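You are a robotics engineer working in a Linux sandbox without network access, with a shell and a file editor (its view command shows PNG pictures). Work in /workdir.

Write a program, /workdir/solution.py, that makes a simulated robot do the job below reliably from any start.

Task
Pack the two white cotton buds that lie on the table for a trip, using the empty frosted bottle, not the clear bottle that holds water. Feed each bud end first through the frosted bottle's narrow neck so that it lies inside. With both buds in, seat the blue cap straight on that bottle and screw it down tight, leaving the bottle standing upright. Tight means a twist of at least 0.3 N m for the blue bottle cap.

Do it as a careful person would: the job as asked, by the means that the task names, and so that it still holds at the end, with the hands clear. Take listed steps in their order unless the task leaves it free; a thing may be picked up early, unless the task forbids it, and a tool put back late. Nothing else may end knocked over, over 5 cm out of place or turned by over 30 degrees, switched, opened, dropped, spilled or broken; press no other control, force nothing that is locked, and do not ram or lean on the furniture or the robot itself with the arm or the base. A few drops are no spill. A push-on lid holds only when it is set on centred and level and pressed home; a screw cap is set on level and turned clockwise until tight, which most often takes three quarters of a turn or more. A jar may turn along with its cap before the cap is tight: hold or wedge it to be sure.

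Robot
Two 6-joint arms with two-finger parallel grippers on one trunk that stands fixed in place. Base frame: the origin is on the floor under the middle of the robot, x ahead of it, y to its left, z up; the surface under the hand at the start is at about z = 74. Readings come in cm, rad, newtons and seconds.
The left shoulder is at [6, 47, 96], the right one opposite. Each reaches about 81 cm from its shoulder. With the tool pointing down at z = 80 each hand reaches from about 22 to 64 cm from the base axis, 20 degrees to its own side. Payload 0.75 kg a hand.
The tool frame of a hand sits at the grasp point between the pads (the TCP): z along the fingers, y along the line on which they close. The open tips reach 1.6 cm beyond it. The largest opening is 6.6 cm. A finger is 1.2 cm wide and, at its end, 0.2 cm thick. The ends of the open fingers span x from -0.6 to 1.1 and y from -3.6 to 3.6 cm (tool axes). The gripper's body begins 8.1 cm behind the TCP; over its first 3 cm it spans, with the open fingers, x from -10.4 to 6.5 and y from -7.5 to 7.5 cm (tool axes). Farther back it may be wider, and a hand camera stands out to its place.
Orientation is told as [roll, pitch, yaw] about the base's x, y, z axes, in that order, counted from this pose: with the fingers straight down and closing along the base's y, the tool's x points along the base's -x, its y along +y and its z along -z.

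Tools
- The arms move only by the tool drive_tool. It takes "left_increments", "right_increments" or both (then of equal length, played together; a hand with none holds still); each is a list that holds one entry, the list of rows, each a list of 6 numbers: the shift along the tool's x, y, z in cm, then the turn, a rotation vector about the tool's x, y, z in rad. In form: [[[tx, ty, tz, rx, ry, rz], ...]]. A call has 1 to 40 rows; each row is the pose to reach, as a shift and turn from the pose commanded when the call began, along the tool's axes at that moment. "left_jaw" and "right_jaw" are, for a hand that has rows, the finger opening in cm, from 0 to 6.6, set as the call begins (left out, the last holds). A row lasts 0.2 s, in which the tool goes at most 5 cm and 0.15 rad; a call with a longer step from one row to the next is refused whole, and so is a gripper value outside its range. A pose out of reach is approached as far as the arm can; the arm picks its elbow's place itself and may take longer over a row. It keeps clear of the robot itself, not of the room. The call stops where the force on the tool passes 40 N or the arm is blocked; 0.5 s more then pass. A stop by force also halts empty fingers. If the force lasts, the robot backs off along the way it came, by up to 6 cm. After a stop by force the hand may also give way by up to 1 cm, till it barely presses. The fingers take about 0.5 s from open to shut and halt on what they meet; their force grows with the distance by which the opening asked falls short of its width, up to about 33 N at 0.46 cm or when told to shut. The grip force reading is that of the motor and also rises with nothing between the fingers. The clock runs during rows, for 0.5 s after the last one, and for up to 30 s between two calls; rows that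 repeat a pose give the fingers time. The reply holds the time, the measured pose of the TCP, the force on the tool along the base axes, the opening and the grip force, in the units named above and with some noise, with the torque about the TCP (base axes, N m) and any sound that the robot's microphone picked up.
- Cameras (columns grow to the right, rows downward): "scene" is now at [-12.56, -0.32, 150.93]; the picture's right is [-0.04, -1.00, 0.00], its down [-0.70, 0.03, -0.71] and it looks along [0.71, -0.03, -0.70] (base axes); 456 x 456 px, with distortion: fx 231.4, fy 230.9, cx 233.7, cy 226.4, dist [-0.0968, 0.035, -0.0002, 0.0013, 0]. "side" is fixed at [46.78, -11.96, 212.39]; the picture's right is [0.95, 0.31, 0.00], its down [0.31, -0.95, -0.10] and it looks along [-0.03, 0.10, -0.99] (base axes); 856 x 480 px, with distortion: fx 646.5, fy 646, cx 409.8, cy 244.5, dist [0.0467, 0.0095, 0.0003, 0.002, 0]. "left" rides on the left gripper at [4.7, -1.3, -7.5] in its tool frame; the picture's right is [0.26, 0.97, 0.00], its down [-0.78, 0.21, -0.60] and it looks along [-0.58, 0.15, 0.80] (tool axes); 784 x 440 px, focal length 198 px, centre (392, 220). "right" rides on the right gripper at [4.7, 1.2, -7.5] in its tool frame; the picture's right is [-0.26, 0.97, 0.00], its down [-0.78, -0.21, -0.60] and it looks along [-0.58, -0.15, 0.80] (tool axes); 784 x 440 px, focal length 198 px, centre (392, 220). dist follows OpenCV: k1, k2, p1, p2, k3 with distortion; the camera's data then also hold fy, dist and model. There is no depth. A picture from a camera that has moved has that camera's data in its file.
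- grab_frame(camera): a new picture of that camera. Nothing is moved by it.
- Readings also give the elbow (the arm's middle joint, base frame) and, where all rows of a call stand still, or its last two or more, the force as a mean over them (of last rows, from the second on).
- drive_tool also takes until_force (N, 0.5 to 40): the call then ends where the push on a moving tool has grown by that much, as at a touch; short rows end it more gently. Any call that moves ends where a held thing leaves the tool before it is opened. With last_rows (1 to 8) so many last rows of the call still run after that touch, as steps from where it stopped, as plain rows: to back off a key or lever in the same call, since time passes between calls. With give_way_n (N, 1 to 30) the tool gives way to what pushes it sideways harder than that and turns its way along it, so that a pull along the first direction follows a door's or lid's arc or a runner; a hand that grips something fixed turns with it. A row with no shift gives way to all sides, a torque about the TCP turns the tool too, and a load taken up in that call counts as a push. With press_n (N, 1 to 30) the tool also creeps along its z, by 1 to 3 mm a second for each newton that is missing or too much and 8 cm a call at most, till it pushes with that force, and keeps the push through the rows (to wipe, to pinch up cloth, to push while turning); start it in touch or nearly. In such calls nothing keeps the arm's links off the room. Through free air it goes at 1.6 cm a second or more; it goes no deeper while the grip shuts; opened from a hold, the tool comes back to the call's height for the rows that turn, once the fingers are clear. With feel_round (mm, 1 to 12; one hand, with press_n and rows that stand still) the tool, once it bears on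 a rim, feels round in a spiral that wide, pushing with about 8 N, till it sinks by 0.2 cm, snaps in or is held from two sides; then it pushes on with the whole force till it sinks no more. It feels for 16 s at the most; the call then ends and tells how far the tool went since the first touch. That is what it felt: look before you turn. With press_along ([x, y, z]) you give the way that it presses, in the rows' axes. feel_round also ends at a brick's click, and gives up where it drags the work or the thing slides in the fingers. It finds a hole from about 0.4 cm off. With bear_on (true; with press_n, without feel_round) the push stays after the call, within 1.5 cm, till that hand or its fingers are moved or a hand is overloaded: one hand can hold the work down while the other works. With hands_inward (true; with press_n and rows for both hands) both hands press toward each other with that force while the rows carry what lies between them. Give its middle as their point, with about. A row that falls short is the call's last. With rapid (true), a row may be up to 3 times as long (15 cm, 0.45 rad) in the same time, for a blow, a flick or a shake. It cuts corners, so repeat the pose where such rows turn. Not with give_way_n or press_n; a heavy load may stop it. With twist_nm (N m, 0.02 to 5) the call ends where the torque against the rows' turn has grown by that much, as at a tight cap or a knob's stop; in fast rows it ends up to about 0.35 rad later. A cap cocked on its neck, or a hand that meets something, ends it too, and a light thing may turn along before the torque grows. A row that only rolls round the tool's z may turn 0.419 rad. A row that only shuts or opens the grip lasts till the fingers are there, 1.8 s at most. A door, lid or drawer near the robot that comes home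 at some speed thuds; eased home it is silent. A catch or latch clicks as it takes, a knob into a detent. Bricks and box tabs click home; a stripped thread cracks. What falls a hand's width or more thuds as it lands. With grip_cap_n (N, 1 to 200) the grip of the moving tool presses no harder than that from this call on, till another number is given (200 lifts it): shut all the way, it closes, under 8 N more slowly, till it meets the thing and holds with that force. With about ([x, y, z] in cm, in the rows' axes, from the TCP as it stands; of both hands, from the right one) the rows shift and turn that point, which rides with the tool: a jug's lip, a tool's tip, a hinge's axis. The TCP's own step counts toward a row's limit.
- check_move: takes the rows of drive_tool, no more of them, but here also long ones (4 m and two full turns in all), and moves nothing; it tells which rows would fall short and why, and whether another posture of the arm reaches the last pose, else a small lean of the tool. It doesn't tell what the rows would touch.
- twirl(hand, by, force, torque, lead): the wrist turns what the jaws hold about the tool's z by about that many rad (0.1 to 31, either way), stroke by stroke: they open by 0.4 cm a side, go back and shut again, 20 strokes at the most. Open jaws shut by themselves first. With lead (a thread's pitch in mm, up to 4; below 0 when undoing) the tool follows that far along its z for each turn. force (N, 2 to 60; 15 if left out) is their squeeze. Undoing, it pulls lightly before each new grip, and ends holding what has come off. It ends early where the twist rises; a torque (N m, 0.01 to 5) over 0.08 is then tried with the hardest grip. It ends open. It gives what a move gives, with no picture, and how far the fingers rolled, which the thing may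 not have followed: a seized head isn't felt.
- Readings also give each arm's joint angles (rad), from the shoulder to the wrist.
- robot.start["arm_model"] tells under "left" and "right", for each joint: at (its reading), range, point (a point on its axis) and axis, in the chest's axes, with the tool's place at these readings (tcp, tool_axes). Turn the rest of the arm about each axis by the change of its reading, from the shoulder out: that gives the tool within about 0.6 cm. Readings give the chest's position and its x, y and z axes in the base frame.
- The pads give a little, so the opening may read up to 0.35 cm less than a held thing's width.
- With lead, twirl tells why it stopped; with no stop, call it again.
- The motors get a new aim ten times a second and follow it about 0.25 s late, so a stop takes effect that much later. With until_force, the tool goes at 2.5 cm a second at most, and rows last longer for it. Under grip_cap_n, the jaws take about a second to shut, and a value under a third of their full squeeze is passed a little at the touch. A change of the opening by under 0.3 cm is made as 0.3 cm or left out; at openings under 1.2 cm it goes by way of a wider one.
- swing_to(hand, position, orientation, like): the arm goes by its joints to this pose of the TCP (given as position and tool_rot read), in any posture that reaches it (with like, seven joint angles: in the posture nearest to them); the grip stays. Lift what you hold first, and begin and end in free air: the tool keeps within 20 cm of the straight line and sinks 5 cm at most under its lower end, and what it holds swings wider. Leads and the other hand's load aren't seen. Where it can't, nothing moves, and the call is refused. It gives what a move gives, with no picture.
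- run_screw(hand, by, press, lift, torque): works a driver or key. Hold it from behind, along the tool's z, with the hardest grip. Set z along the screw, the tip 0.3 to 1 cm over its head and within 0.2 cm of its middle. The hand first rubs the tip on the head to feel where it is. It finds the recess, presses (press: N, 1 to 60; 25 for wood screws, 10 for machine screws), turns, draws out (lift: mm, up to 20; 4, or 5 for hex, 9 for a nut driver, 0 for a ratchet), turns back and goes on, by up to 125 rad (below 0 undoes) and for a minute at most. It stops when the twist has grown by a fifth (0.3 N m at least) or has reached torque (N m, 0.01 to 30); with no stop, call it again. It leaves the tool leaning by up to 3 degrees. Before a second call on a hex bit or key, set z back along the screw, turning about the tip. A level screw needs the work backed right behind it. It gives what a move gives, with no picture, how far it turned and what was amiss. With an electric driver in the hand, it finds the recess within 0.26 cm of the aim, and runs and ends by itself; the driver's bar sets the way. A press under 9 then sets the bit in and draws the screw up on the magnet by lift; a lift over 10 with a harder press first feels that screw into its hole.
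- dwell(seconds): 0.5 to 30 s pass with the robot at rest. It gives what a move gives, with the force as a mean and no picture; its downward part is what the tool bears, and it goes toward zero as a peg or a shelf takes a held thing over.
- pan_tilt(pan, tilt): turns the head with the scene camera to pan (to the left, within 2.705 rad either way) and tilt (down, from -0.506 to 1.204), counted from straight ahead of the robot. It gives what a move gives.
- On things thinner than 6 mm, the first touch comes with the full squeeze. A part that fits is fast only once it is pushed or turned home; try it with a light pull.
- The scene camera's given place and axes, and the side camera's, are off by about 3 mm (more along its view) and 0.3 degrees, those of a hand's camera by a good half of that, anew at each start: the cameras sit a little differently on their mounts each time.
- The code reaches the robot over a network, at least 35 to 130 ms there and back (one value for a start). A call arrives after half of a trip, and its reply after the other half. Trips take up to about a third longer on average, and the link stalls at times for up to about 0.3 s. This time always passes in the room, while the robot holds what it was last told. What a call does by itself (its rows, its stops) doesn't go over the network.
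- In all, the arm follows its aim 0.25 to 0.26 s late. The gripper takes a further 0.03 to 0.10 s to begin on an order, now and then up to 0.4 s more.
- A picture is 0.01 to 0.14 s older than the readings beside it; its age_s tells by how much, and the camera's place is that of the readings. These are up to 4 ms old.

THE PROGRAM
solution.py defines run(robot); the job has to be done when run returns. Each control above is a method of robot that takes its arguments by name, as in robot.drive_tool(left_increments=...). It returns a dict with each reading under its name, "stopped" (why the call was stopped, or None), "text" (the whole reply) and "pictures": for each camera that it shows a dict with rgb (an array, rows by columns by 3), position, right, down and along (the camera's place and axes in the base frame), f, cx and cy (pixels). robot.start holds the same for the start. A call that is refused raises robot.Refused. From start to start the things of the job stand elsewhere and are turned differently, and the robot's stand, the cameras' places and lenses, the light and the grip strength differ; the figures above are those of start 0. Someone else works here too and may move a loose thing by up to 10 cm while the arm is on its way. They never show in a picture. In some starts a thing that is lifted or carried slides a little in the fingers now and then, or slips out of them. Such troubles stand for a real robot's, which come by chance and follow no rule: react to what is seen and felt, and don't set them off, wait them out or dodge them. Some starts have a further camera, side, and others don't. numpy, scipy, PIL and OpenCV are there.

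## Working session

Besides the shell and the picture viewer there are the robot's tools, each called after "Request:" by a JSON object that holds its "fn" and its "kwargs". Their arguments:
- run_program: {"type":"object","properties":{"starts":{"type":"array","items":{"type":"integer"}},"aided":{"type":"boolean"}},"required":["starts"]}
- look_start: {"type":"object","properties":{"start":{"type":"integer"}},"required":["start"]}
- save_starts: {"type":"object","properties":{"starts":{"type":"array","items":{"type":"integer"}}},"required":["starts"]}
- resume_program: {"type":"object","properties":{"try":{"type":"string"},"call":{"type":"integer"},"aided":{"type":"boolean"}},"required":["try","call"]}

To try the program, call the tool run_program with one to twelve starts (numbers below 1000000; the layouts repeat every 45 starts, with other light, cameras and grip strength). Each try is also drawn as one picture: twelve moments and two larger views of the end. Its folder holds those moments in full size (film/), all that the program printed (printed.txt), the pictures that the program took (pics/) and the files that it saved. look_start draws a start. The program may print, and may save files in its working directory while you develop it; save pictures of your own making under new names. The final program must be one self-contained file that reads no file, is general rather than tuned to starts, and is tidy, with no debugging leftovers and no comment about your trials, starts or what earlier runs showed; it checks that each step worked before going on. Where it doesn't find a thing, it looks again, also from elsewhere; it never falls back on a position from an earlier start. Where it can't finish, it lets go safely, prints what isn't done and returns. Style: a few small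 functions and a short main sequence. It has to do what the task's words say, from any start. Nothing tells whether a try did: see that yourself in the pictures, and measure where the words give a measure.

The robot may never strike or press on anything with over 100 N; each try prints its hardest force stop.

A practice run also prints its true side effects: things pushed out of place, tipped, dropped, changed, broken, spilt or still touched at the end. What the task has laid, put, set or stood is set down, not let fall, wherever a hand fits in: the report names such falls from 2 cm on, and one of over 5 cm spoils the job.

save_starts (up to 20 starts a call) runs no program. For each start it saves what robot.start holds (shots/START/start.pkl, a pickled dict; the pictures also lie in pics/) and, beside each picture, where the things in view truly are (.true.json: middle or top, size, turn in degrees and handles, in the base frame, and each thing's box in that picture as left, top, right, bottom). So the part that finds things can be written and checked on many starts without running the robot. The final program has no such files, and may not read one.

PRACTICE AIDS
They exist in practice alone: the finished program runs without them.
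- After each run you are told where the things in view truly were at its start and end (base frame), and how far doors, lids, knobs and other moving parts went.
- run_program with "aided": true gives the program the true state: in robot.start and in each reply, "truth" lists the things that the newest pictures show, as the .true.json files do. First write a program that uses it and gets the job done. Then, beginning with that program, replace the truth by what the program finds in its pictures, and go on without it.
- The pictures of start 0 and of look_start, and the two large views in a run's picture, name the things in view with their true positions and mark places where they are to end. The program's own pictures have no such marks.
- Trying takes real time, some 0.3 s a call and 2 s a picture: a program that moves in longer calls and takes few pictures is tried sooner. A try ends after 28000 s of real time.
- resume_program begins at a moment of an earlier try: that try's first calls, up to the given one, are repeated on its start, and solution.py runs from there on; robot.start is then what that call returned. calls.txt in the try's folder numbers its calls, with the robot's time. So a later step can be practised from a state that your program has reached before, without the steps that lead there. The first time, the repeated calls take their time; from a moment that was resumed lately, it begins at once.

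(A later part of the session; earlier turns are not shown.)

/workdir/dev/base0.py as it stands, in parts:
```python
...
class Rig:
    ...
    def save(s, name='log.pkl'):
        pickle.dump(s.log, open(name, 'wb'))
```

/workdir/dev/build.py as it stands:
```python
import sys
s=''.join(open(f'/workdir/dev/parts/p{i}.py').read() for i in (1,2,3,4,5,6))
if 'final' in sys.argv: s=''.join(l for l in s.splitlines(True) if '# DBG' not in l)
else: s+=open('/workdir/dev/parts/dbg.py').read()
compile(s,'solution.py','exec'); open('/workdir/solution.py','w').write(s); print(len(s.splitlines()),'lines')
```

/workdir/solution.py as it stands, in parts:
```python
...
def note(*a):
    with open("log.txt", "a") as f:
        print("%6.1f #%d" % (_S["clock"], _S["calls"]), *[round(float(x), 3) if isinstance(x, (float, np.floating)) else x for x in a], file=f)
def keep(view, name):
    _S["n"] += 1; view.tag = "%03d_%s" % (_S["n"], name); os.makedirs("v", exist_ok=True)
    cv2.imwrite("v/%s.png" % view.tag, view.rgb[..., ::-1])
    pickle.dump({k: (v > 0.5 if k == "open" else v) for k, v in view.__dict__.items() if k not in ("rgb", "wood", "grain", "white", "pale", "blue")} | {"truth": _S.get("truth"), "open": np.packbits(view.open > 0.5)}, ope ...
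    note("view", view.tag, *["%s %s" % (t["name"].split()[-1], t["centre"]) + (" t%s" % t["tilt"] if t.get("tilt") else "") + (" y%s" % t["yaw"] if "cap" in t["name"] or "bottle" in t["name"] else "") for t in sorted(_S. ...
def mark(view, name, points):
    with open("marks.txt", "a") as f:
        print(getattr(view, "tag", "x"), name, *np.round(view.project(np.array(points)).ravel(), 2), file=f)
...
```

```bash
cd /workdir/dev && python build.py final && cp ../solution.py final_030.py && diff final_027.py ../solution.py; cd /workdir && python - <<'E'
import ast,re,collections
s=open('solution.py').read(); t=ast.parse(s)
names=collections.Counter(re.findall(r'[A-Za-z_][A-Za-z_0-9]*',s))
for n in ast.walk(t):
    if isinstance(n,(ast.FunctionDef,ast.ClassDef)) and names[n.name]<2: print('unused def',n.name)
for n in t.body:
    if isinstance(n,ast.Assign):
        for x in ast.walk(n.targets[0]):
            if isinstance(x,ast.Name) and names[x.id]<2: print('unused const',x.id)
print(max(len(l) for l in s.splitlines()), [w for w in ('open(','truth','DBG','note(','keep(','mark(','imwrite','pickle') if w in s])
E
ls runs | grep -c 'start5[0-9][0-9]$'
```

```text
1391 lines
128c128,129
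<         self.blue = (0.5 * (green + blue) - red) / (0.5 * (green + blue) + 30)
---
>         cool = np.minimum(colours[..., 1:], 255).mean(-1)      # overexposed white must not turn blue
>         self.blue = (cool - red) / (cool + 30)
731,733c732,740
<     """How strongly each pixel shows something thin that was not in the picture before."""
<     change = (128 + (view.rgb.astype(int) - before.rgb) // 2).astype(np.uint8)
<     return blur(length(change.astype(np.float32) - cv2.medianBlur(change, 15)), 0.7) / 30
---
>     """How strongly each pixel shows something thin that was not in the picture before.
> 
>     The camera creeps a little, so a colour that was only a pixel away counts less."""
>     def thin(old):
>         change = (128 + (view.rgb.astype(int) - old) // 2).astype(np.uint8)
>         return np.minimum(length(change.astype(np.float32) - cv2.medianBlur(change, 15)) / 30, 0.8)
> 
>     low, high = ndimage.minimum_filter(before.rgb, (3, 3, 1)), ndimage.maximum_filter(before.rgb, (3, 3, 1))
>     return blur(0.7 * thin(np.clip(view.rgb, low, high)) + 0.3 * thin(before.rgb), 0.7)
744c751
<     lines = (PINCH + offset * across)[:, None] + np.linspace(1.4, 4.0, 20)[:, None] * ways[:, None]
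---
>     lines = (PINCH + offset * across)[:, None] + np.linspace(1.4, 4.8, 20)[:, None] * ways[:, None]
746c753
<     scores = np.percentile(on - np.maximum(left, right), 25, axis=1)
---
>     scores = np.percentile(on - np.maximum(left, right), 33, axis=1)
748c755
<     middle, way, size = trace_rod(view, image, carry(tool, lines[best, 13]),
---
>     middle, way, size = trace_rod(view, image, carry(tool, lines[best, 10]),
768c775,776
<     start = places[outline_scores(view, view.white, BOTTLE, places, 0.25).argmax()]
---
>     scores = outline_scores(view, view.white, BOTTLE, places, 0.25)
>     start = places[scores > scores.max() - 0.05].mean(0)
800c808
<         self.tried = []         # the places at which a bud has been reached for
---
>         self.tried = []         # the places at which a thing has been reached for in vain
806a815,820
>     def between(self, arm, tool, others):
>         """The least room between an arm at this pose and the other arm at any of those."""
>         middles, radii = arm.balls(tool)
>         return min(((length(middles[:, None] - m) - radii[:, None] - r).min()
>                     for m, r in map(self.other(arm).balls, others)), default=np.inf)
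> 
827a842,846
>     def untried(self, things):
>         """The first of these poses that has not been reached for twice in vain, or None."""
>         found = (thing for thing in things if thing is not None)
>         return next((thing for thing in found if sum(length(thing[:3, 3] - p) < 2 for p in self.tried) < 2), None)
> 
872,873c891,892
< def watch_bottle(cell, arm):
<     """Bring a hand's camera near the bottle and measure where it stands; gives the picture."""
---
> def watch_bottle(cell, arm, others=()):
>     """Measure the bottle's place with a hand's camera, clear of these poses of the other hand; gives the picture."""
878c897
<         arm.line(next(filter(arm.reaches, spots), spots[-1]))
---
>         arm.line(next((s for s in spots if arm.reaches(s) and cell.between(arm, s, others) > 3.5), spots[-1]))
1050,1052c1069
<     """The clearest bud in the picture that has not been reached for twice in vain, or None."""
<     buds = find_buds(cell.without_bottle(view), near, radius)
<     return next((bud for bud in buds if sum(length(bud[:3, 3] - place) < 2 for place in cell.tried) < 2), None)
---
>     return cell.untried(find_buds(cell.without_bottle(view), near, radius))
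1104,1106c1121
<     watcher = cell.other(arm)
<     arm.travel(shifted(over_neck(cell, arm, tip, along, 3.0), -6 * heading(arm.toward(cell.bottle))))
<     before = watch_bottle(cell, watcher)
---
>     watcher, before = cell.other(arm), None
1107a1123,1127
>         feed = [over_neck(cell, arm, tip, along, height) for height in (3.0, 0.0, -3.5)]
>         if before is None or cell.between(watcher, watcher.pose, feed) < 2:
>             watcher.park()
>             arm.travel(shifted(feed[0], -6 * heading(arm.toward(cell.bottle))))
>             before = watch_bottle(cell, watcher, feed)
1123a1144
>     cell.tried.pop()
1210c1231
<         cap = cell.search(find_cap, "the blue cap")
---
>         cap = cell.search(lambda view: cell.untried([find_cap(view)]), "the blue cap")
1211a1233
>         cell.tried.append(cap[:3, 3])
1213a1236
>         cell.tried.pop()
126 []
0
```

Request:
{"fn": "run_program", "kwargs": {"starts": [500,501,502,503,504,505,506,507,508,509,510,511]}}

```text
start 500: the program ran to its end; ended at 456 s after 248 calls; force stops 0; side effects: none; picture: runs/030_start500/film.png
truly, at the start (base frame, cm): cotton bud middle [49.2, 19.2, 74.2], turned 78.0 degrees; frosted bottle middle [52.8, 1.4, 82.1], turned -170.0 degrees; cotton bud middle [48.8, 28.3, 74.2], turned 142.0 degrees; blue bottle cap middle [35.0, -3.4, 74.8], turned -180.0 degrees
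truly, at the end (base frame, cm): cotton bud middle [52.7, 1.6, 77.2], turned 151.0 degrees; frosted bottle middle [52.7, 1.7, 82.1], turned -153.0 degrees; cotton bud middle [53.7, 1.6, 77.8], turned -168.0 degrees; used battery box middle [48.0, -60.5, 76.2], turned -180.0 degrees; battery middle [50.5, -51.0, 74.5], turned 90.0 degrees; battery middle [53.0, -51.0, 74.5], turned -100.0 degrees
truly, parts that move: wipe pack lid turns from 0 (shut) to 150 (open) degrees: -0 at the start, -0 to -0 on the way, -0 at the end
Both buds are in the bottle and the cap is tight.

start 501: the program ran to its end; ended at 561 s after 314 calls; force stops 0; side effects: none; picture: runs/030_start501/film.png
truly, at the start (base frame, cm): cotton bud middle [39.9, 10.3, 74.2], turned -44.0 degrees; frosted bottle middle [51.4, 7.5, 82.1], turned -56.0 degrees; cotton bud middle [29.2, 18.2, 74.2], turned 129.0 degrees; blue bottle cap middle [36.9, -13.0, 74.8], turned -180.0 degrees
truly, at the end (base frame, cm): cotton bud middle [51.9, 7.3, 77.2], turned -98.0 degrees; frosted bottle middle [51.2, 7.4, 82.1], turned -52.0 degrees; cotton bud middle [51.8, 7.9, 77.3], turned 129.0 degrees
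truly, parts that move: wipe pack lid turns from 0 (shut) to 150 (open) degrees: -0 at the start, -0 to -0 on the way, -0 at the end
the fingers did not shut on the bud
Both buds are in the bottle and the cap is tight.

start 502: the program ran to its end; ended at 449 s after 261 calls; force stops 0; side effects: none; picture: runs/030_start502/film.png
truly, at the start (base frame, cm): cotton bud middle [48.2, -2.4, 74.2], turned -111.0 degrees; frosted bottle middle [48.8, -16.6, 82.1], turned 141.0 degrees; cotton bud middle [35.9, 11.9, 74.2], turned -59.0 degrees; blue bottle cap middle [35.0, -26.0, 74.8], turned -180.0 degrees; white bottle cap middle [60.0, -11.0, 74.8], turned -180.0 degrees
truly, at the end (base frame, cm): cotton bud middle [45.5, -19.6, 77.9], turned 28.0 degrees; frosted bottle middle [46.4, -18.6, 82.1], turned 157.0 degrees; cotton bud middle [46.3, -17.3, 77.9], turned 99.0 degrees; blue bottle cap middle [46.4, -18.6, 89.9], turned 78.0 degrees; battery middle [50.5, -51.0, 74.5], turned 90.0 degrees; used battery box middle [48.0, -60.5, 76.2], turned -180.0 degrees; battery middle [53.0, -51.0, 74.5], turned -100.0 degrees
truly, parts that move: wipe pack lid turns from 0 (shut) to 150 (open) degrees: -0 at the start, -0 to -0 on the way, -0 at the end
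Both buds are in the bottle and the cap is tight.

start 503: the program ran to its end; ended at 466 s after 265 calls; force stops 0; side effects: none; picture: runs/030_start503/film.png
truly, at the start (base frame, cm): cotton bud middle [25.9, 6.7, 74.2], turned 94.0 degrees; frosted bottle middle [30.9, -9.2, 82.1], turned 81.0 degrees; cotton bud middle [31.8, 16.2, 74.2], turned 89.0 degrees; blue bottle cap middle [27.6, -23.0, 74.8], turned 180.0 degrees; white bottle cap middle [52.6, -8.0, 74.8], turned 180.0 degrees
truly, at the end (base frame, cm): cotton bud middle [29.0, -9.3, 78.0], turned 3.0 degrees; frosted bottle middle [30.5, -9.2, 82.1], turned 94.0 degrees; cotton bud middle [31.7, -9.3, 77.9], turned -158.0 degrees; blue bottle cap middle [30.5, -9.2, 89.9], turned 43.0 degrees
truly, parts that move: wipe pack lid turns from 0 (shut) to 150 (open) degrees: -0 at the start, -0 to -0 on the way, -0 at the end
Both buds are in the bottle and the cap is tight.

start 504: the program ran to its end; ended at 505 s after 277 calls; force stops 0; side effects: none; picture: runs/030_start504/film.png
truly, at the start (base frame, cm): cotton bud middle [47.4, 25.3, 74.2], turned 83.0 degrees; frosted bottle middle [52.2, 0.8, 82.1], turned 15.0 degrees; cotton bud middle [51.0, 36.4, 74.2], turned 76.0 degrees; blue bottle cap middle [35.0, -0.6, 74.8], turned -180.0 degrees; white bottle cap middle [60.0, 14.4, 74.8], turned -180.0 degrees
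truly, at the end (base frame, cm): cotton bud middle [52.0, 1.1, 77.1], turned 76.0 degrees; frosted bottle middle [52.0, 1.1, 82.1], turned 16.0 degrees; cotton bud middle [52.5, -0.2, 78.0], turned 132.0 degrees; used battery box middle [48.0, -55.5, 76.2], turned -180.0 degrees; battery middle [50.5, -46.0, 74.5], turned 90.0 degrees; battery middle [53.0, -46.0, 74.5], turned -100.0 degrees; wipe pack lid middle [64.5, 46.5, 79.0], turned to -0.0 degrees (shut 0.0, open 150.0)
truly, parts that move: wipe pack lid turns from 0 (shut) to 150 (open) degrees: -0 at the start, -0 to -0 on the way, -0 at the end
the fingers did not shut on the bud
Both buds are in the bottle and the cap is tight.

start 505: the program ran to its end; ended at 515 s after 283 calls; force stops 0; side effects: none; picture: runs/030_start505/film.png
truly, at the start (base frame, cm): cotton bud middle [34.9, 12.4, 74.2], turned 161.0 degrees; frosted bottle middle [44.3, -0.5, 82.1], turned 13.0 degrees; cotton bud middle [34.0, 21.2, 74.2], turned 70.0 degrees; blue bottle cap middle [25.4, -8.0, 74.8], turned -180.0 degrees; white bottle cap middle [50.4, 7.0, 74.8], turned -180.0 degrees
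truly, at the end (base frame, cm): cotton bud middle [43.8, 0.0, 77.3], turned 43.0 degrees; frosted bottle middle [44.2, -0.4, 82.1], turned 9.0 degrees; cotton bud middle [44.2, -0.4, 77.1], turned 40.0 degrees; used battery box middle [48.0, -55.5, 76.2], turned -180.0 degrees; battery middle [50.5, -46.0, 74.5], turned 90.0 degrees; battery middle [53.0, -46.0, 74.5], turned -100.0 degrees
truly, parts that move: wipe pack lid turns from 0 (shut) to 150 (open) degrees: -0 at the start, -0 to -0 on the way, -0 at the end
the fingers did not shut on the bud
Both buds are in the bottle and the cap is tight.

start 506: the program ran to its end; ended at 495 s after 285 calls; force stops 0; side effects: none; picture: runs/030_start506/film.png
truly, at the start (base frame, cm): cotton bud middle [44.3, 19.3, 74.2], turned -165.0 degrees; frosted bottle middle [48.6, 2.0, 82.1], turned 14.0 degrees; cotton bud middle [48.8, 34.1, 74.2], turned -100.0 degrees; blue bottle cap middle [35.0, -5.7, 74.8], turned 180.0 degrees
truly, at the end (base frame, cm): cotton bud middle [49.4, 3.4, 78.0], turned -136.0 degrees; frosted bottle middle [48.6, 2.0, 82.1], turned 11.0 degrees; cotton bud middle [48.2, 0.6, 78.0], turned -114.0 degrees; used battery box middle [48.0, -60.5, 76.2], turned 180.0 degrees; battery middle [50.5, -51.0, 74.5], turned 90.0 degrees; battery middle [53.0, -51.0, 74.5], turned -100.0 degrees
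truly, parts that move: wipe pack lid turns from 0 (shut) to 150 (open) degrees: -0 at the start, -0 to -0 on the way, -0 at the end
the fingers did not shut on the bud
Both buds are in the bottle and the cap is tight.

start 507: the program ran to its end; ended at 394 s after 229 calls; force stops 0; side effects: none; picture: runs/030_start507/film.png
truly, at the start (base frame, cm): cotton bud middle [33.4, 11.9, 74.2], turned -96.0 degrees; frosted bottle middle [39.8, -9.4, 82.1], turned 107.0 degrees; cotton bud middle [31.1, 19.2, 74.2], turned -28.0 degrees; blue bottle cap middle [31.0, -13.0, 74.8], turned 180.0 degrees
truly, at the end (base frame, cm): cotton bud middle [39.3, -8.2, 77.9], turned 85.0 degrees; frosted bottle middle [39.3, -8.8, 82.1], turned 129.0 degrees; cotton bud middle [39.3, -7.6, 77.9], turned 89.0 degrees; battery middle [50.5, -51.0, 74.5], turned 90.0 degrees; used battery box middle [48.0, -60.5, 76.2], turned 180.0 degrees; battery middle [53.0, -51.0, 74.5], turned -100.0 degrees; blue bottle cap middle [39.3, -8.8, 89.9], turned 56.0 degrees
truly, parts that move: wipe pack lid turns from 0 (shut) to 150 (open) degrees: -0 at the start, -0 to -0 on the way, -0 at the end
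Both buds are in the bottle and the cap is tight.

start 508: the program ran to its end; ended at 504 s after 280 calls; force stops 0; side effects: none; picture: runs/030_start508/film.png
truly, at the start (base frame, cm): cotton bud middle [39.4, 7.9, 74.2], turned 148.0 degrees; frosted bottle middle [50.5, -4.8, 82.1], turned -130.0 degrees; cotton bud middle [31.8, 29.5, 74.2], turned -37.0 degrees; blue bottle cap middle [40.0, -9.0, 74.8], turned 180.0 degrees
truly, at the end (base frame, cm): cotton bud middle [49.9, -5.1, 77.2], turned -130.0 degrees; frosted bottle middle [50.1, -5.2, 82.1], turned -106.0 degrees; cotton bud middle [50.9, -4.4, 77.9], turned 25.0 degrees; battery middle [55.5, -56.0, 74.5], turned 90.0 degrees
truly, parts that move: wipe pack lid turns from 0 (shut) to 150 (open) degrees: -0 at the start, -0 to -0 on the way, -0 at the end
Both buds are in the bottle and the cap is tight.

start 509: the program ran to its end; ended at 515 s after 281 calls; force stops 0; side effects: none; picture: runs/030_start509/film.png
truly, at the start (base frame, cm): cotton bud middle [33.1, 13.0, 74.2], turned -23.0 degrees; frosted bottle middle [33.2, 1.0, 82.1], turned 139.0 degrees; cotton bud middle [33.3, 19.4, 74.2], turned -147.0 degrees; blue bottle cap middle [24.3, -13.0, 74.8], turned -180.0 degrees; white bottle cap middle [49.3, 2.0, 74.8], turned -180.0 degrees
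truly, at the end (base frame, cm): cotton bud middle [34.5, 0.3, 78.0], turned 4.0 degrees; frosted bottle middle [32.9, 0.4, 82.1], turned 151.0 degrees; cotton bud middle [33.6, 1.0, 77.8], turned -152.0 degrees; used battery box middle [53.0, -60.5, 76.2], turned -180.0 degrees; battery middle [55.5, -51.0, 74.5], turned 90.0 degrees; battery middle [58.0, -51.0, 74.5], turned -100.0 degrees
truly, parts that move: wipe pack lid turns from 0 (shut) to 150 (open) degrees: -0 at the start, -0 to -0 on the way, -0 at the end
the fingers did not shut on the bud
Both buds are in the bottle and the cap is tight.

start 510: the program ran to its end; ended at 493 s after 276 calls; force stops 0; side effects: none; picture: runs/030_start510/film.png
truly, at the start (base frame, cm): cotton bud middle [44.8, 19.0, 74.2], turned -148.0 degrees; frosted bottle middle [40.7, 8.5, 82.1], turned -85.0 degrees; cotton bud middle [48.3, 24.9, 74.2], turned -18.0 degrees; blue bottle cap middle [35.0, -3.4, 74.8], turned 180.0 degrees; wipe pack lid middle [64.5, 41.5, 79.0], turned to -0.0 degrees (shut 0.0, open 150.0); wet wipe pack middle [64.5, 41.5, 76.6], turned 112.0 degrees; white bottle cap middle [60.0, 11.6, 74.8], turned 180.0 degrees
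truly, at the end (base frame, cm): cotton bud middle [39.9, 7.2, 77.9], turned 92.0 degrees; frosted bottle middle [40.4, 8.4, 82.1], turned -62.0 degrees; cotton bud middle [40.6, 8.4, 77.2], turned -97.0 degrees; battery middle [50.5, -51.0, 74.5], turned 90.0 degrees; used battery box middle [48.0, -60.5, 76.2], turned 180.0 degrees; battery middle [53.0, -51.0, 74.5], turned -100.0 degrees; blue bottle cap middle [40.4, 8.4, 89.9], turned 67.0 degrees
truly, parts that move: wipe pack lid turns from 0 (shut) to 150 (open) degrees: -0 at the start, -0 to -0 on the way, -0 at the end
the fingers did not shut on the bud
Both buds are in the bottle and the cap is tight.

start 511: the program ran to its end; ended at 715 s after 377 calls; force stops 0; side effects: none; picture: runs/030_start511/film.png
truly, at the start (base frame, cm): cotton bud middle [54.4, -2.8, 74.2], turned -171.0 degrees; frosted bottle middle [68.6, -17.0, 82.1], turned 150.0 degrees; cotton bud middle [59.1, 4.9, 74.2], turned -5.0 degrees
truly, at the end (base frame, cm): cotton bud middle [68.7, -17.1, 77.2], turned -161.0 degrees; frosted bottle middle [68.6, -16.8, 82.1], turned 172.0 degrees; cotton bud middle [69.0, -16.6, 77.2], turned 119.0 degrees; battery middle [50.5, -56.0, 74.5], turned 90.0 degrees; used battery box middle [48.0, -65.5, 76.2], turned -180.0 degrees; battery middle [53.0, -56.0, 74.5], turned -100.0 degrees
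truly, parts that move: wipe pack lid turns from 0 (shut) to 150 (open) degrees: -0 at the start, -0 to -0 on the way, -0 at the end
the thing to pick is not where it was seen
the cap does not hang in the fingers as it should
Both buds are in the bottle and the cap is tight.
```

```bash
cd /workdir && ls runs | tail -30 && cmp solution.py dev/final_030.py && echo same && cat dev/capsheet.py && python dev/capsheet.py 'runs/030_start*'
```

```text
028_start363
028_start385
028_start388
028_start405
028_start90
028_start93
029_start118
029_start181
029_start205
029_start315
029_start385
029_start406
029_start430
029_start433
029_start450
029_start451
029_start475
029_start93
030_start500
030_start501
030_start502
030_start503
030_start504
030_start505
030_start506
030_start507
030_start508
030_start509
030_start510
030_start511
same
"""Crop the cap from the right-hand picture taken after screwing, for each run."""
import sys, glob, os, json, re
import numpy as np, cv2
from PIL import Image
tiles=[]
for run in sorted(glob.glob(sys.argv[1])):
    best=None
    for f in sorted(glob.glob(run+'/pics/*_right.png'))[::-1][:2][::-1][-1:]:
        rgb=np.array(Image.open(f).convert('RGB')); c=rgb.astype(np.float32)
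        r,g,b=np.moveaxis(c,-1,0)
        t=cv2.GaussianBlur(0.5*(g+b)-r,(0,0),5)
        mask=np.zeros_like(t); mask[60:330,250:560]=1
        y,x=np.unravel_index((t-1000*(1-mask)).argmax(),t.shape)
        y0=int(np.clip(y-45,0,440-150)); x0=int(np.clip(x-60,0,784-120))
        tile=cv2.resize(rgb[y0:y0+150,x0:x0+120],None,fx=2.5,fy=2.5,interpolation=cv2.INTER_CUBIC)
        cv2.putText(tile,os.path.basename(run)[4:]+' '+os.path.basename(f)[:3],(4,18),0,0.55,(255,255,0),2)
        tiles.append(tile)
while len(tiles)%4: tiles.append(np.zeros_like(tiles[0]))
Image.fromarray(np.vstack([np.hstack(tiles[i:i+4]) for i in range(0,len(tiles),4)])).save('/tmp/a.png')
```

View /tmp/a.png

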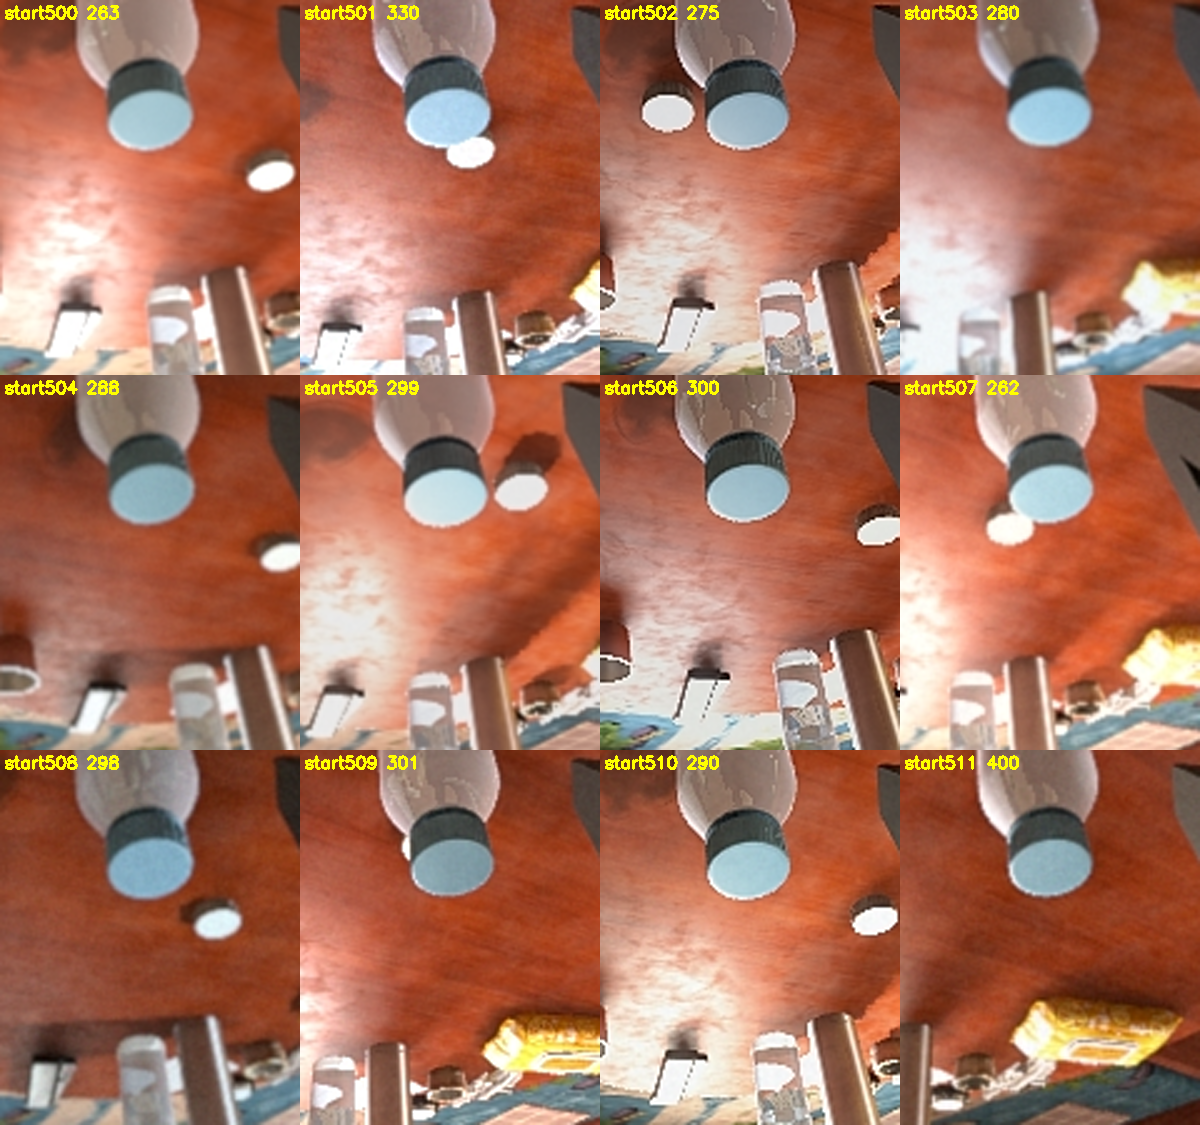

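```bash
cd /workdir && ls runs/030_start511 runs/030_start511/pics | head -120; cat runs/030_start511/printed.txt
```

```text
runs/030_start511:
calls.txt
film
film.png
pics
printed.txt
solution.py

runs/030_start511/pics:
000_left.json
000_left.png
000_right.json
000_right.png
000_scene.json
000_scene.png
000_side.json
000_side.png
004_scene.json
004_scene.png
007_left.json
007_left.png
011_left.json
011_left.png
014_left.json
014_left.png
018_left.json
018_left.png
021_left.json
021_left.png
025_left.json
025_left.png
030_right.json
030_right.png
033_right.json
033_right.png
037_right.json
037_right.png
041_right.json
041_right.png
044_right.json
044_right.png
048_right.json
048_right.png
050_scene.json
050_scene.png
051_scene.json
051_scene.png
052_scene.json
052_scene.png
053_scene.json
053_scene.png
056_right.json
056_right.png
064_scene.json
064_scene.png
069_scene.json
069_scene.png
082_scene.json
082_scene.png
087_right.json
087_right.png
108_right.json
108_right.png
114_scene.json
114_scene.png
115_scene.json
115_scene.png
121_right.json
121_right.png
137_right.json
137_right.png
145_left.json
145_left.png
149_left.json
149_left.png
153_left.json
153_left.png
157_left.json
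157_left.png
162_scene.json
162_scene.png
163_scene.json
163_scene.png
169_left.json
169_left.png
182_left.json
182_left.png
189_right.json
189_right.png
194_right.json
194_right.png
198_right.json
198_right.png
204_scene.json
204_scene.png
205_scene.json
205_scene.png
208_right.json
208_right.png
210_scene.json
210_scene.png
211_scene.json
211_scene.png
212_scene.json
212_scene.png
216_right.json
216_right.png
223_right.json
223_right.png
233_left.json
233_left.png
238_scene.json
238_scene.png
244_scene.json
244_scene.png
249_right.json
249_right.png
263_right.json
263_right.png
272_right.json
the thing to pick is not where it was seen
the cap does not hang in the fingers as it should
Both buds are in the bottle and the cap is tight.
```

```bash
cd /workdir && ls runs/030_start511/pics | grep png | sed -n '60,120p' | tr '\n' ' '; echo; sed -n '265,345p' runs/030_start511/calls.txt | cut -c1-170
```

```text
305_scene.png 306_scene.png 310_right.png 318_right.png 330_left.png 337_scene.png 343_scene.png 348_right.png 358_right.png 364_right.png 393_right.png 396_scene.png 397_scene.png 400_right.png 405_scene.png 408_scene.png 418_scene.png 
265 500.7 s drive_tool
266 501.8 s dwell
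267 501.8 s grab_frame
268 504.1 s swing_to
269 504.2 s grab_frame
270 504.5 s grab_frame
271 507.6 s drive_tool
272 511.0 s drive_tool
273 512.1 s dwell
274 512.2 s grab_frame
275 514.4 s drive_tool
276 515.8 s drive_tool
277 517.2 s drive_tool
278 518.5 s drive_tool
279 519.9 s drive_tool
280 521.3 s drive_tool
281 522.4 s dwell
282 522.5 s grab_frame
283 524.9 s drive_tool
284 526.3 s drive_tool
285 527.7 s drive_tool
286 529.0 s drive_tool
287 531.8 s drive_tool
288 534.0 s drive_tool
289 537.2 s drive_tool
290 543.8 s drive_tool
291 548.1 s drive_tool
292 549.2 s dwell
293 549.3 s grab_frame
294 553.2 s drive_tool
295 556.4 s drive_tool
296 558.2 s drive_tool
297 559.6 s drive_tool
298 561.0 s drive_tool
299 561.0 s grab_frame
300 563.9 s drive_tool
301 565.2 s drive_tool
302 566.6 s drive_tool
303 568.0 s drive_tool
304 569.4 s drive_tool
305 569.4 s grab_frame
306 572.2 s drive_tool
307 574.0 s drive_tool
308 577.0 s drive_tool
309 578.1 s dwell
310 578.1 s grab_frame
311 580.9 s drive_tool
312 584.3 s drive_tool
313 586.4 s drive_tool
314 587.2 s swing_to
315 589.5 s drive_tool
316 591.5 s drive_tool
317 592.8 s drive_tool
318 594.2 s drive_tool
319 595.3 s dwell
320 595.3 s grab_frame
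321 597.0 s drive_tool
322 598.4 s drive_tool
323 599.8 s drive_tool
324 600.8 s dwell
325 600.9 s grab_frame
326 603.7 s drive_tool
327 607.9 s drive_tool
328 612.1 s drive_tool
329 615.7 s drive_tool
330 617.2 s drive_tool
331 625.2 s drive_tool
332 626.7 s drive_tool
333 627.6 s drive_tool
334 628.6 s drive_tool
335 629.6 s drive_tool
336 630.6 s drive_tool
337 631.6 s drive_tool
338 632.7 s drive_tool
339 633.7 s drive_tool
340 634.7 s drive_tool
341 637.3 s drive_tool
342 638.9 s drive_tool
343 641.1 s drive_tool
344 643.4 s swing_to
345 645.2 s drive_tool
```

```bash
cd /workdir && grep -n "does not hang" -B45 -A25 solution.py
```

```text
1221-    else:
1222-        arm.travel(shifted(tool, 2 * UP))
1223-    arm.line(tool, 0.4)
1224-    arm.relax()
1225-    release(cell, arm, min(arm.opening + 2, OPEN))
1226-
1227-
1228-def take_cap(cell):
1229-    """Get the cap into the right hand, level; one that lies badly for that is brought nearer first."""
1230-    for _ in range(3):
1231-        cap = cell.search(lambda view: cell.untried([find_cap(view)]), "the blue cap")
1232-        make_room(cell, cap, cap_grasps(cell, cap))
1233-        cell.tried.append(cap[:3, 3])
1234-        view = cell.overview()
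1235-        arm = pick_cap(cell, cap)
1236-        cell.tried.pop()
1237-        if cell.holding[arm][2, 2] < -0.999:
1238-            return
1239-        bring_nearer(cell, arm, cap[:3, 3], view)
1240-    raise Trouble("the cap could not be brought into reach")
1241-
1242-
1243-def over_bottle(cell, height, cap=(0, 0, CAP_GRIP)):
1244-    """The right hand's pose with the lower edge of the cap at this height, on the bottle's axis."""
1245-    return cell.right.facing(cell.bottle + height * UP, 0, SEAT_SPIN) @ pose(np.negative(cap))
1246-
1247-
1248-def hold_bottle(cell):
1249-    """Hold the bottle down on the table with the left hand, while the right one waits near by."""
1250-    left, right = cell.arms
1251-    right.rise()
1252-    right.line(right.above(shifted(over_bottle(cell, RIM), -15 * heading(right.toward(cell.bottle)))))
1253-    watch_bottle(cell, left)
1254-    grip_bottle(cell, left, 0.12)
1255-    left.line(shifted(left.pose, -0.4 * UP), 0.2)
1256-
1257-
1258-def feel_cap(cell):
1259-    """Rest the cap on the rim, well off centre, and lift it; gives how far it hangs beyond the TCP."""
1260-    arm = cell.right
1261-    arm.line(over_bottle(cell, RIM + 1.4) @ pose([0, 1.0, 0]), 1.0)
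1262-    arm.nudge(rows=14, press_n=3)
1263-    depth = arm.height - RIM
1264-    arm.back_off(6.5)
1265-    if not -0.6 < depth - CAP_GRIP < 1.1:
1266:        raise Trouble("the cap does not hang in the fingers as it should")
1267-    return depth
1268-
1269-
1270-def lower_cap(arm, rim):
1271-    """Lower the cap onto the neck, circling gently while it rests on the rim; tells whether it went on."""
1272-    seat = shifted(rim, -0.5 * UP)
1273-    arm.line(seat, 0.15)
1274-    for radius in (0.15, 0.3, 0.45, 0.6):
1275-        if arm.pose[2, 3] < seat[2, 3] + 0.22:
1276-            break
1277-        arm.follow([shifted(seat, radius * heading(angle)) for angle in np.linspace(0, 2 * np.pi, 14)] + [seat])
1278-    arm.nudge(roll=-0.6, rows=15, press_n=5)
1279-    return arm.pose[2, 3] < rim[2, 3] - 0.5
1280-
1281-
1282-def seat_cap(cell):
1283-    """Centre the cap over the neck by the hand's camera and set it on."""
1284-    arm, cell.capped = cell.right, True
1285-    for _ in range(3):
1286-        arm.line(over_bottle(cell, RIM + 4) @ pose([-4.7, -1.2, 0]), 2.0)
1287-        view = arm.look()
1288-        cell.bottle = find_bottle_below(view, cell.bottle)
1289-        cap = find_held_cap(view, feel_cap(cell))
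1290-        arm.line(over_bottle(cell, RIM + 1.5, cap), 1.0)
1291-        for _ in range(2):
```

```bash
cd /workdir && python - <<'E'
from PIL import Image
import glob, numpy as np, cv2
fs=[f for f in sorted(glob.glob('runs/030_start511/pics/*.png')) if 245<=int(f.split('/')[-1][:3])<=365]
tiles=[]
for f in fs:
    im=np.array(Image.open(f).convert('RGB'))
    if 'scene' in f: im=cv2.resize(im[120:376,:],(392,220))
    else: im=cv2.resize(im[60:380,110:680],(392,220))
    cv2.putText(im,f.split('/')[-1][:-4],(4,18),0,0.55,(255,255,0),2)
    tiles.append(im)
while len(tiles)%4: tiles.append(np.zeros_like(tiles[0]))
Image.fromarray(np.vstack([np.hstack(tiles[i:i+4]) for i in range(0,len(tiles),4)])).save('/tmp/b511.png')
print(len(fs))
E
```

```text
16
```

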